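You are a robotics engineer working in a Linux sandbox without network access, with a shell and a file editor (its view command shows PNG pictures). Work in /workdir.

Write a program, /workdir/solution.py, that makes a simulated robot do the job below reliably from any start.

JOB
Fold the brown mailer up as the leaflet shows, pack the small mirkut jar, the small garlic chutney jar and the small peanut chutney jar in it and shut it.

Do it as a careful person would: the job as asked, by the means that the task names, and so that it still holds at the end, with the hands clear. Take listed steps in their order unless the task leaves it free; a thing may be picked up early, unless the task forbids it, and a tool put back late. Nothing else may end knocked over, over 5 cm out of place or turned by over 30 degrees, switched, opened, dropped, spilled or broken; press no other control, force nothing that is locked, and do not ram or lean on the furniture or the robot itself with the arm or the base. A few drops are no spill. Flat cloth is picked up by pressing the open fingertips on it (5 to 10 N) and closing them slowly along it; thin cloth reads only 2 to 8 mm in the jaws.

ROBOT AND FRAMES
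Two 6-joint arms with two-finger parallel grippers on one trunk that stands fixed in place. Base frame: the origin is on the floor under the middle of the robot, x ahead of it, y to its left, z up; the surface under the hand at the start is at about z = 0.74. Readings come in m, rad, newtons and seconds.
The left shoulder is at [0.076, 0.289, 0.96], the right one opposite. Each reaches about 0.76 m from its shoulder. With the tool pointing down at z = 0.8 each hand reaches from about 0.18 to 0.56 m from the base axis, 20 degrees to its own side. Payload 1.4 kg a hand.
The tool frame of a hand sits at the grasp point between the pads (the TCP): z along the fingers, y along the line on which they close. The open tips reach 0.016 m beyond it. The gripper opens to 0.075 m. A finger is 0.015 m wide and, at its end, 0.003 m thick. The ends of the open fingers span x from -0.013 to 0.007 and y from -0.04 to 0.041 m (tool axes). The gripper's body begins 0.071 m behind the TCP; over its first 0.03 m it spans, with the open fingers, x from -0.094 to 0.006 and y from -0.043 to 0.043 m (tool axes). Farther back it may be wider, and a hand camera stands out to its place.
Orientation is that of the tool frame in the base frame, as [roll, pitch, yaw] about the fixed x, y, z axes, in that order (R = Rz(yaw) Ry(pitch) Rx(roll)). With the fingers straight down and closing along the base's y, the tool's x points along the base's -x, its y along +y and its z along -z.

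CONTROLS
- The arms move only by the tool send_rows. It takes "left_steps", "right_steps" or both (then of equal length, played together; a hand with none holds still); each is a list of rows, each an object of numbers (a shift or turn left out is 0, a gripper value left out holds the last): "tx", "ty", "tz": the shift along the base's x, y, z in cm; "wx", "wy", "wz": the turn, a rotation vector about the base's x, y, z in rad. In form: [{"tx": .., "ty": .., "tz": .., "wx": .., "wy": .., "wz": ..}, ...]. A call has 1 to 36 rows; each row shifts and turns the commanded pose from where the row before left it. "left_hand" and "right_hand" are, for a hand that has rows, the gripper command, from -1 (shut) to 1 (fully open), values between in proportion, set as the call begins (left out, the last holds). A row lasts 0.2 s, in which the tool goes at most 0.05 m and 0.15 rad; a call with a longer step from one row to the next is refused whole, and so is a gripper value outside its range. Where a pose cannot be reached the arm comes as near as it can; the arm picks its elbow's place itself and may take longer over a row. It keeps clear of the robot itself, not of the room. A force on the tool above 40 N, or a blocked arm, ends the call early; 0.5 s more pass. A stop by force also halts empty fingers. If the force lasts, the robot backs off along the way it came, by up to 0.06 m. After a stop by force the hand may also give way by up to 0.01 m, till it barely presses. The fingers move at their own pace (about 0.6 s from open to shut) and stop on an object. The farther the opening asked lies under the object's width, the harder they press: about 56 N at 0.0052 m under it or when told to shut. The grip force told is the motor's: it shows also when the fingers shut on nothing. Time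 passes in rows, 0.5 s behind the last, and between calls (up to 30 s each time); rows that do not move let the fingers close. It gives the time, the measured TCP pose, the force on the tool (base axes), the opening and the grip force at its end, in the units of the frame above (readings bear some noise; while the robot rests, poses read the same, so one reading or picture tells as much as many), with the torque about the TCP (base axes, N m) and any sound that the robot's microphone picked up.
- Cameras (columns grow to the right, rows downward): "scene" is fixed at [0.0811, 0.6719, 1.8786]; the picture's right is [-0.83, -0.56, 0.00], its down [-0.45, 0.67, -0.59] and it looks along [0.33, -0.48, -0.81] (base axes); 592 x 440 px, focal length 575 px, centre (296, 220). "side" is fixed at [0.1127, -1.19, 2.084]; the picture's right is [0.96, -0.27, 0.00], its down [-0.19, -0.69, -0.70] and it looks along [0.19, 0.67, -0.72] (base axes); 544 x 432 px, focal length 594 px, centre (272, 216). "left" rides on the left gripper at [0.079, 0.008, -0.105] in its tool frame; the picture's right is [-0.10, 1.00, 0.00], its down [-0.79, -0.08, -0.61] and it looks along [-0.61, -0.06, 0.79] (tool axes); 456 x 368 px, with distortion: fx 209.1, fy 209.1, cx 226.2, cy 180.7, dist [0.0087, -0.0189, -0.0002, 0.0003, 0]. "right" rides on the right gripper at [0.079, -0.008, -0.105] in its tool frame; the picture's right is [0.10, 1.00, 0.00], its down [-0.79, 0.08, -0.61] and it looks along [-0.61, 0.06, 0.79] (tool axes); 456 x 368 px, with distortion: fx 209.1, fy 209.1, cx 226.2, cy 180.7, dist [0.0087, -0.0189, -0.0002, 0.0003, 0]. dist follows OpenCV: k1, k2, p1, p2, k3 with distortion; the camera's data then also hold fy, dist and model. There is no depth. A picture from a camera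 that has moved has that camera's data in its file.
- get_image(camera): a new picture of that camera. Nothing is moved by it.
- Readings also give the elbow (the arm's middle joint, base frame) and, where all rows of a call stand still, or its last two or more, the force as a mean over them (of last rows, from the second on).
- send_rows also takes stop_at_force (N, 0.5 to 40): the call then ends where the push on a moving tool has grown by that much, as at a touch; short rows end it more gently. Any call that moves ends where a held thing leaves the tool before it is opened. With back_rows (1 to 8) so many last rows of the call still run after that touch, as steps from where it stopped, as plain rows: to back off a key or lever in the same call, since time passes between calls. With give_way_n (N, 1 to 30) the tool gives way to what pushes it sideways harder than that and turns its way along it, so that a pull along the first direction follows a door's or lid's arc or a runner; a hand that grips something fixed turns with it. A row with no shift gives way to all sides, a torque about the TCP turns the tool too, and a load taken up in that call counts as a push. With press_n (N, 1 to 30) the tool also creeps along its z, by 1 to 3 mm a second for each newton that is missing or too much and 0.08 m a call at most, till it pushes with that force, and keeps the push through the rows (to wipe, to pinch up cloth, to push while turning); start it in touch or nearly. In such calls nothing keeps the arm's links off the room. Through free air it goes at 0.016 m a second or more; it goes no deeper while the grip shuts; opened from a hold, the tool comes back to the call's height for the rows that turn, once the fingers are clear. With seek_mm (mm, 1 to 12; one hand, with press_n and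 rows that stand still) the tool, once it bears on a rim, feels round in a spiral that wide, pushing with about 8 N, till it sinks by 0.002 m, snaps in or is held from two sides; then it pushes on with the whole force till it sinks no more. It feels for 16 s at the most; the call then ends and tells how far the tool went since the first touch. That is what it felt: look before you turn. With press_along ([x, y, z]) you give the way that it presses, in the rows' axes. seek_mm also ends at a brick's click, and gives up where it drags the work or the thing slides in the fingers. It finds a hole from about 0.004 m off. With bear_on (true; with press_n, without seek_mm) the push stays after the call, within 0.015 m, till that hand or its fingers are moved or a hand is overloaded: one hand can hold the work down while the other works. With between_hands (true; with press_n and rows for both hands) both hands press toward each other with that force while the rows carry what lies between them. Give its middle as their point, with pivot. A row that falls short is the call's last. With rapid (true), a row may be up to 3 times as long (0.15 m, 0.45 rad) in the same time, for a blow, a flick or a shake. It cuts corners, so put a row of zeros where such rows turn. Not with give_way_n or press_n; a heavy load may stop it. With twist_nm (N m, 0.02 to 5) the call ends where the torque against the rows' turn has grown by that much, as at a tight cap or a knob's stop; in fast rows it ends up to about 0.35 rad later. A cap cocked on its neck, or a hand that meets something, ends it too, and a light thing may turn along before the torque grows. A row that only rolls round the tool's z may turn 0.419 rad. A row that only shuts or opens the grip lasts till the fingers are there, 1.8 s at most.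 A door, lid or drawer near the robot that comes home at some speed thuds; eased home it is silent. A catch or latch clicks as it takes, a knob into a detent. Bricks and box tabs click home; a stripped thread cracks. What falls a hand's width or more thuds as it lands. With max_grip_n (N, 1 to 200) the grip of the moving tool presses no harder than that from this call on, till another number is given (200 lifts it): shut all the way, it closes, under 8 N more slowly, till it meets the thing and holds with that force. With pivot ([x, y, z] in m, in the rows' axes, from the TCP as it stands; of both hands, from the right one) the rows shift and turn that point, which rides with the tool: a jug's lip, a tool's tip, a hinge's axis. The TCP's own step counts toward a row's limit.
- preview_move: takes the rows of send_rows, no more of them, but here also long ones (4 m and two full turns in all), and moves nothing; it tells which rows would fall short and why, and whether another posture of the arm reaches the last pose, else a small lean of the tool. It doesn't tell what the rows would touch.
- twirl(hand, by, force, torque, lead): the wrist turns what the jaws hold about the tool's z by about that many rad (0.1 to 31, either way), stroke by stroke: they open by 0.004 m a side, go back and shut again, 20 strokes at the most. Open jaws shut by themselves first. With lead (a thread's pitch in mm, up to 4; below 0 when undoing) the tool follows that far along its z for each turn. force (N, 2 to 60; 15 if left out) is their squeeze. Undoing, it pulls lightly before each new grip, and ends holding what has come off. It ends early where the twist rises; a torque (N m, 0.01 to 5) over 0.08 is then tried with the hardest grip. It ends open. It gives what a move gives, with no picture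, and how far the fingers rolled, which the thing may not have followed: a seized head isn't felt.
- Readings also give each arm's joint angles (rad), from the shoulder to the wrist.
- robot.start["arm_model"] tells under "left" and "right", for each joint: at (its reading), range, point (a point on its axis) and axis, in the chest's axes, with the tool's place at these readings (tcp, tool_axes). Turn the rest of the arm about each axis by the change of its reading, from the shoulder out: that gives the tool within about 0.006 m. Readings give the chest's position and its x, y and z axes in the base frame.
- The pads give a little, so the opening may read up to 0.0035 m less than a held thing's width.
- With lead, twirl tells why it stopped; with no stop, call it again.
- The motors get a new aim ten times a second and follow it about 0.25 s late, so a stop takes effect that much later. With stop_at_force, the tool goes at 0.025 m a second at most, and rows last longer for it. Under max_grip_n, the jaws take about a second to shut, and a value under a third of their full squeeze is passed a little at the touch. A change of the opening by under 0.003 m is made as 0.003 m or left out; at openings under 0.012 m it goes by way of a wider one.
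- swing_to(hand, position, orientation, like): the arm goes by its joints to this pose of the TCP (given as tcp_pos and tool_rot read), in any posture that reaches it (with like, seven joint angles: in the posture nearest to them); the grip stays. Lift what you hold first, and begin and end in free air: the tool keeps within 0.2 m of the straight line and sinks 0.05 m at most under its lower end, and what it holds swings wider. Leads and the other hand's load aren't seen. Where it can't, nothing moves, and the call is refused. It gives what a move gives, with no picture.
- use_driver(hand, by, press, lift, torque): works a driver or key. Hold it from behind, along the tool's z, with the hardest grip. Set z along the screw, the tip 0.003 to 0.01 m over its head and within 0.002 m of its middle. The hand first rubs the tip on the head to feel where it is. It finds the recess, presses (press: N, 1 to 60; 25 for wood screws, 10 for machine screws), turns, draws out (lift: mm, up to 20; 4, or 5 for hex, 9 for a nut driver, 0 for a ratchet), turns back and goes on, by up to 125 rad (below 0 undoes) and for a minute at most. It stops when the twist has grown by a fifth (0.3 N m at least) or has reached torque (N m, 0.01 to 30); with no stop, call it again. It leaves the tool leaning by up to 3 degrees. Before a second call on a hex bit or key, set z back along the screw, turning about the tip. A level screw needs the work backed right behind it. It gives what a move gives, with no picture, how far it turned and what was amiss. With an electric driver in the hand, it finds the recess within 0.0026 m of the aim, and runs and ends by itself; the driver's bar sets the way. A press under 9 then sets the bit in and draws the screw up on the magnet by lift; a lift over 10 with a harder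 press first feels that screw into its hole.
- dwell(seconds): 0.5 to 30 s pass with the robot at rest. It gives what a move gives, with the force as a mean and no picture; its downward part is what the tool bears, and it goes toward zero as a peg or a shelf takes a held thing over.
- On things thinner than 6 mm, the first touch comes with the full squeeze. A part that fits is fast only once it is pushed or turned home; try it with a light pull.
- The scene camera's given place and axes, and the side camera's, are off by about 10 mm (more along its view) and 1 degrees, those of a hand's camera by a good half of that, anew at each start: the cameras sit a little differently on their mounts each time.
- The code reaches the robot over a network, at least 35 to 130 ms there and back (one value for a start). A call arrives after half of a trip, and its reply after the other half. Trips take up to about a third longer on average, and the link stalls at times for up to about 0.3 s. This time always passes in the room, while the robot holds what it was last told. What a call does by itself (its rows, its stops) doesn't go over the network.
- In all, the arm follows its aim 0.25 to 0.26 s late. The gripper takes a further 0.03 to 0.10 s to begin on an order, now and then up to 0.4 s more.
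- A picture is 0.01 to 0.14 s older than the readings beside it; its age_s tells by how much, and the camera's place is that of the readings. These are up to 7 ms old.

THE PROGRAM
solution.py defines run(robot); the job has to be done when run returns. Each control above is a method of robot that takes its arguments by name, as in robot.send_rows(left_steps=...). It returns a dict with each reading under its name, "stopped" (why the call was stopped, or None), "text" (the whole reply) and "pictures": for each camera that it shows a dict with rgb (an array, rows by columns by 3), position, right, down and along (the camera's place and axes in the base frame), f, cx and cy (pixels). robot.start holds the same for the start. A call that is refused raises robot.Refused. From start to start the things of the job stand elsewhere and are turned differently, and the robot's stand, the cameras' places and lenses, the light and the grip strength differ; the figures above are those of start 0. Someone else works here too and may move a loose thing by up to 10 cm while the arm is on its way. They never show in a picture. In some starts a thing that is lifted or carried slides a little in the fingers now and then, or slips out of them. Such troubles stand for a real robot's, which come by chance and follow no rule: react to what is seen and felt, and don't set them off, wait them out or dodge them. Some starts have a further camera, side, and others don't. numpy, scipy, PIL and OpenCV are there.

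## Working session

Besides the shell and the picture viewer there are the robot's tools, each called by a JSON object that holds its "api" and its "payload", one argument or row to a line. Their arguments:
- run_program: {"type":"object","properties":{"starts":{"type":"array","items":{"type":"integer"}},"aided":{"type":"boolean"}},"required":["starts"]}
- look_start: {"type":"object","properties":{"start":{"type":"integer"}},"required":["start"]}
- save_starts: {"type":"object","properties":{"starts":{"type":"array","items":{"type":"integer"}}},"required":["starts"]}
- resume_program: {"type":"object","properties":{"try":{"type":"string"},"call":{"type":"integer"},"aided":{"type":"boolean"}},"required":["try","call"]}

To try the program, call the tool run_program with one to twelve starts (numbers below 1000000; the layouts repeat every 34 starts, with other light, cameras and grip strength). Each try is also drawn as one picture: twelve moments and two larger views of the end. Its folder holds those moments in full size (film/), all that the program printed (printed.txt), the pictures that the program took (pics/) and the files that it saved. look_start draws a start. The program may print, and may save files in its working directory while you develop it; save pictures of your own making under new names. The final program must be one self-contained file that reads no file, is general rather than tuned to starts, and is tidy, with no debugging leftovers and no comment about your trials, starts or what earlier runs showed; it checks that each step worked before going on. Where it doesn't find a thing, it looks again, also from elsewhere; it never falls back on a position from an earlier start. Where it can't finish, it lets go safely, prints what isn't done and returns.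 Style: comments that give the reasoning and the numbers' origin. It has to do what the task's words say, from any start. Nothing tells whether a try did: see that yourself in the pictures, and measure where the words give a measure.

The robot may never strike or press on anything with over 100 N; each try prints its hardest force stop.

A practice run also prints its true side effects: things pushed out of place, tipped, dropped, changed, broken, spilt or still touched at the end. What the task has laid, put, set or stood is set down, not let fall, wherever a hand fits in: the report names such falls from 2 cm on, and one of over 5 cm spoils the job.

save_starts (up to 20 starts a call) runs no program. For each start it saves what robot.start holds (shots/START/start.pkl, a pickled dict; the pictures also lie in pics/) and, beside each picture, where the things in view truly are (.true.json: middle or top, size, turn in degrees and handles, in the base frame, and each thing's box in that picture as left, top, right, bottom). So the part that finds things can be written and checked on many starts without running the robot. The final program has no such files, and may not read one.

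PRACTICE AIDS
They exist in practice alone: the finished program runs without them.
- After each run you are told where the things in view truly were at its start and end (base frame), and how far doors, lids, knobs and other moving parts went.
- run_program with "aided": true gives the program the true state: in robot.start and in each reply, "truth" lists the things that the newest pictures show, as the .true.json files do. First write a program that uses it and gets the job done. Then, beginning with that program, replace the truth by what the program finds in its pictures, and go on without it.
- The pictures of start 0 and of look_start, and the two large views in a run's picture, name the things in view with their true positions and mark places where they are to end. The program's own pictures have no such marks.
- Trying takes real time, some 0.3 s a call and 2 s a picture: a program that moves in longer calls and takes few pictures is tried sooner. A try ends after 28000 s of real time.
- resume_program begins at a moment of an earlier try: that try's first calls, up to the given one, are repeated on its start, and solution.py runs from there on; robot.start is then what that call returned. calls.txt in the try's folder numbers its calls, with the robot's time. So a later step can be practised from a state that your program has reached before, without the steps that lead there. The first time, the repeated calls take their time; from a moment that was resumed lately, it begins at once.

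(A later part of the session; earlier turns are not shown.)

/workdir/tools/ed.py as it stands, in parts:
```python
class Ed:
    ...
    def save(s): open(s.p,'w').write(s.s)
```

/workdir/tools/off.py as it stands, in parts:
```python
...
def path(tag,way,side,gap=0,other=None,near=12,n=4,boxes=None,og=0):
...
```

```bash
cd /workdir; cmp solution.py cache/final_v2.py && echo same; wc -c runs/097_*/printed.txt | tail -13 | tr '\n' ' '; echo; ls runs/097_start147/film runs/097_start147/pics | tr '\n' ' ' | cut -c1-700; echo; ls runs/097_start147/pics/*.png | wc -l; ls runs/097_start147/pics/*.png | tail -22 | xargs -n1 basename | tr '\n' ' '; for d in runs/097_*; do echo -n "$(basename $d):$(ls $d/pics/*.png | wc -l) "; done
```

```text
same
0 runs/097_start131/printed.txt 0 runs/097_start132/printed.txt 0 runs/097_start133/printed.txt 0 runs/097_start146/printed.txt 0 runs/097_start147/printed.txt 0 runs/097_start148/printed.txt 0 runs/097_start149/printed.txt 0 runs/097_start150/printed.txt 0 runs/097_start151/printed.txt 0 runs/097_start152/printed.txt 0 runs/097_start153/printed.txt 0 runs/097_start163/printed.txt 0 total 
runs/097_start147/film: 00_0s.png 01_36s.png 02_75s.png 03_124s.png 04_176s.png 05_244s.png 06_349s.png 07_495s.png 08_652s.png 09_806s.png 10_945s.png 11_1078s.png  runs/097_start147/pics: 000_left.json 000_left.png 000_right.json 000_right.png 000_scene.json 000_scene.png 000_side.json 000_side.png 001_scene.json 001_scene.png 002_side.json 002_side.png 003_left.json 003_left.png 009_left.json 009_left.png 012_left.json 012_left.png 016_left.json 016_left.png 019_left.json 019_left.png 023_left.json 023_left.png 026_left.json 026_left.png 032_right.json 032_right.png 036_right.json 036_right.png 039_right.json 039_right.png 043_right.json 043_right.png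 046_right.json 046_right.png 050_righ

104
648_left.png 649_right.png 710_left.png 711_right.png 734_left.png 735_right.png 790_left.png 791_right.png 795_right.png 807_right.png 833_left.png 834_right.png 838_right.png 846_right.png 869_left.png 870_right.png 875_right.png 883_right.png 910_left.png 911_right.png 946_left.png 947_right.png 097_start131:107 097_start132:100 097_start133:95 097_start146:93 097_start147:104 097_start148:117 097_start149:95 097_start150:104 097_start151:101 097_start152:78 097_start153:117 097_start163:154 
```

```bash
cd /workdir && python3 - <<'E'
import glob,os
from PIL import Image,ImageDraw
ds=sorted(glob.glob('runs/097_start*'))
W,H=228,184
sheet=Image.new('RGB',(W*6,H*4),'white')
for i,d in enumerate(ds):
    left=sorted(glob.glob(d+'/pics/*_left.png'),key=lambda p:int(os.path.basename(p).split('_')[0]))
    # last left picture = after shutting; the one before = just before shutting
    for k,p in enumerate((left[-2],left[-1])):
        im=Image.open(p).convert('RGB').crop((78,30,378,272)).resize((W,H),Image.LANCZOS)
        ImageDraw.Draw(im).text((3,3),d[-3:]+(' before' if k==0 else ' shut'),fill=(255,255,0))
        sheet.paste(im,(((i%3)*2+k)*W,(i//3)*H))
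sheet.save('/tmp/check097.png')
for d in ds:
    names=[os.path.basename(p)[:-4] for p in sorted(glob.glob(d+'/pics/*.png'),key=lambda p:int(os.path.basename(p).split('_')[0]))]
    print(d[-3:],''.join(n.split('_')[1][0] for n in names[-62:]))
E
```

```text
131 lrrrrrrllrlrlrlrlrlrlrlrllrlrlrlrlrlrlrrrlrrrlrrrlrlrlrlrlrrrr
132 rrllrlrrlrlrlrlrlrlrlrlrllrlrlrlrlrlrlrrrlrrrlrrrlrlrlrlrlrrrr
133 lrrrrrrllrlrlrlrlrlrlrlrllrlrlrlrlrlrlrrrlrrrlrrrlrlrlrlrlrrrr
146 llllllrrrrrrllrlrlrlrlrlrlrlrlrlrlrlrlrrrlrrrlrrrlrlrlrlrlrrrr
147 lrrrrrrllrlrlrlrlrlrlrlrllrlrlrlrlrlrlrrrlrrrlrrrlrlrlrlrlrrrr
148 lrllrlrlrlrlrlrlrrrlrrrlrrrrrrrrlrrrlrrrrrrrrlrrrlrlrlrlrlrrrr
149 lrrrrrrllrlrlrlrlrlrlrlrllrlrlrlrlrlrlrrrlrrrlrrrlrlrlrlrlrrrr
150 lrrrrrrllrlrlrlrlrlrlrlrllrlrlrlrlrlrlrrrlrrrlrrrlrlrlrlrlrrrr
151 lrrrrrrllrlrlrlrlrlrlrlrllrlrlrlrlrlrlrrrlrrrlrrrlrlrlrlrlrrrr
152 rrrlrrrllrlrlrlrlrlrlrlrlrllrlrlrlrlrlrlrrrlrrrlrrrlrlrlrlrlrr
153 llrllrlrlrrlrlrlrlrlrlrlrlrlrlrlrlrlrlrrrlrrrlrrrlrlrlrlrlrrrr
163 rrlrrrlrrrrrrrrrrrrrrrrrrrrrrlrrrrrrlrrrrrrrrlrrrlrlrlrlrlrrrr
```

View /tmp/check097.png

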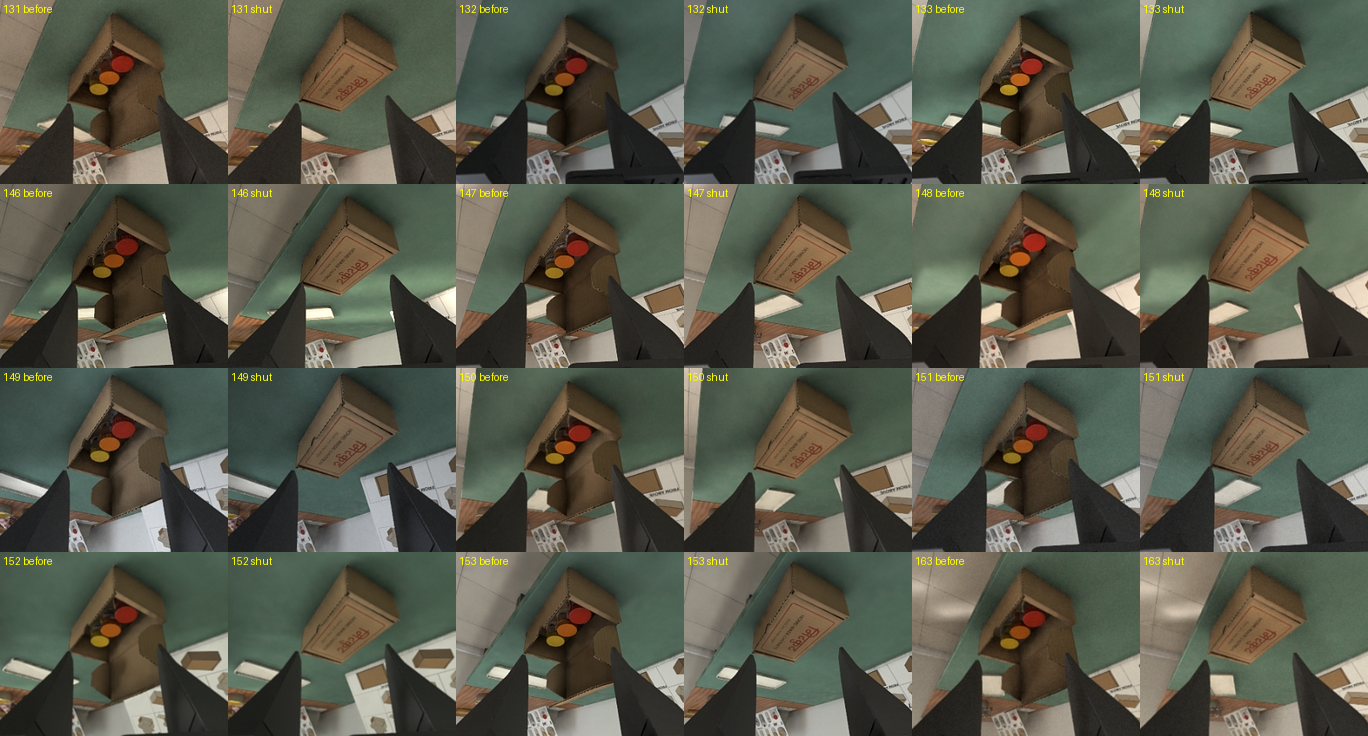

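```bash
cd /workdir && python3 - <<'E'
import glob,os
from PIL import Image,ImageDraw
W,H=228,184
sheet=Image.new('RGB',(W*6,H*3),'white')
def pics(s): return sorted(glob.glob(f'runs/097_start{s}/pics/*.png'),key=lambda p:int(os.path.basename(p).split('_')[0]))
def put(p,i,t):
    im=Image.open(p).convert('RGB').resize((W,H),Image.LANCZOS); ImageDraw.Draw(im).text((3,3),t+' '+os.path.basename(p)[:-4],fill=(255,255,0)); sheet.paste(im,((i%6)*W,(i//6)*H))
a=pics(148)[-62:]; b=pics(163)[-62:]
for i,k in enumerate((20,21,24,29,33,34)): put(a[k],i,'148')
for i,k in enumerate((4,5,8,13,15,19,21,26,31,32,33,34)): put(b[k],6+i,'163')
sheet.save('/tmp/slips097.png')
E
grep -v "preview_move$\|send_rows$\|get_image$\|dwell$" runs/097_start150/calls.txt | head -8 | cut -c1-200; for s in 132 133 146 147 151 163; do echo -n "$s: "; grep -c . runs/097_start$s/calls.txt; done | tr '\n' ' '
```

```text
197 158.0 s swing_to
237 184.6 s swing_to
677 683.4 s swing_to
678 684.2 s swing_to
758 765.1 s swing_to
759 765.9 s swing_to
132: 1057 133: 1009 146: 971 147: 1088 151: 1064 163: 1435 
```

View /tmp/slips097.png

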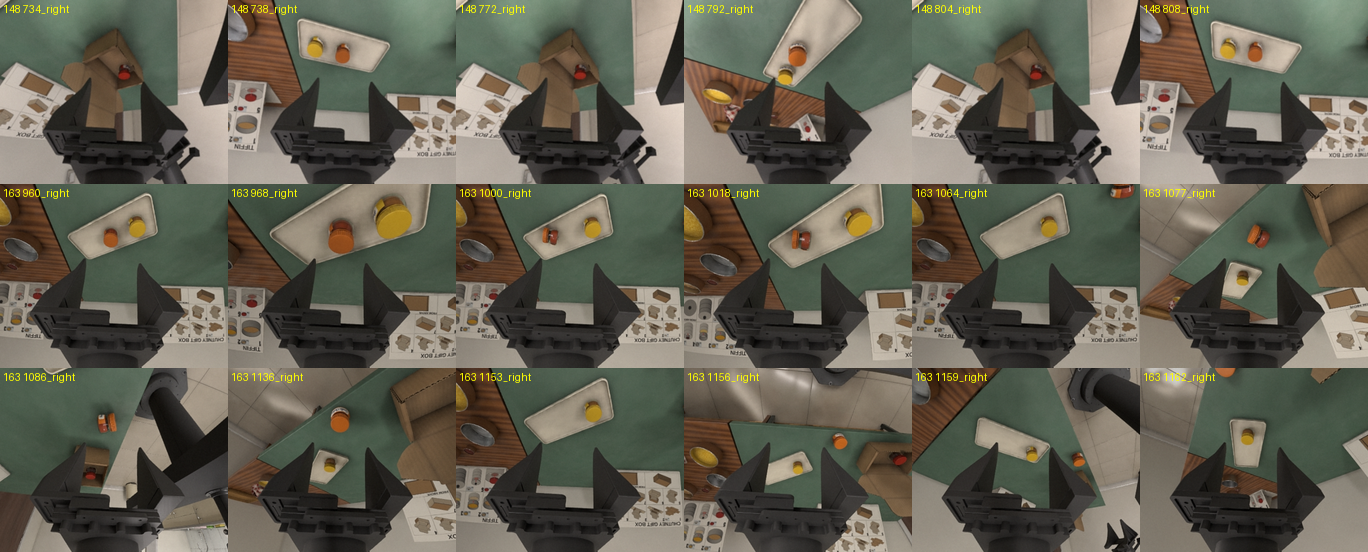

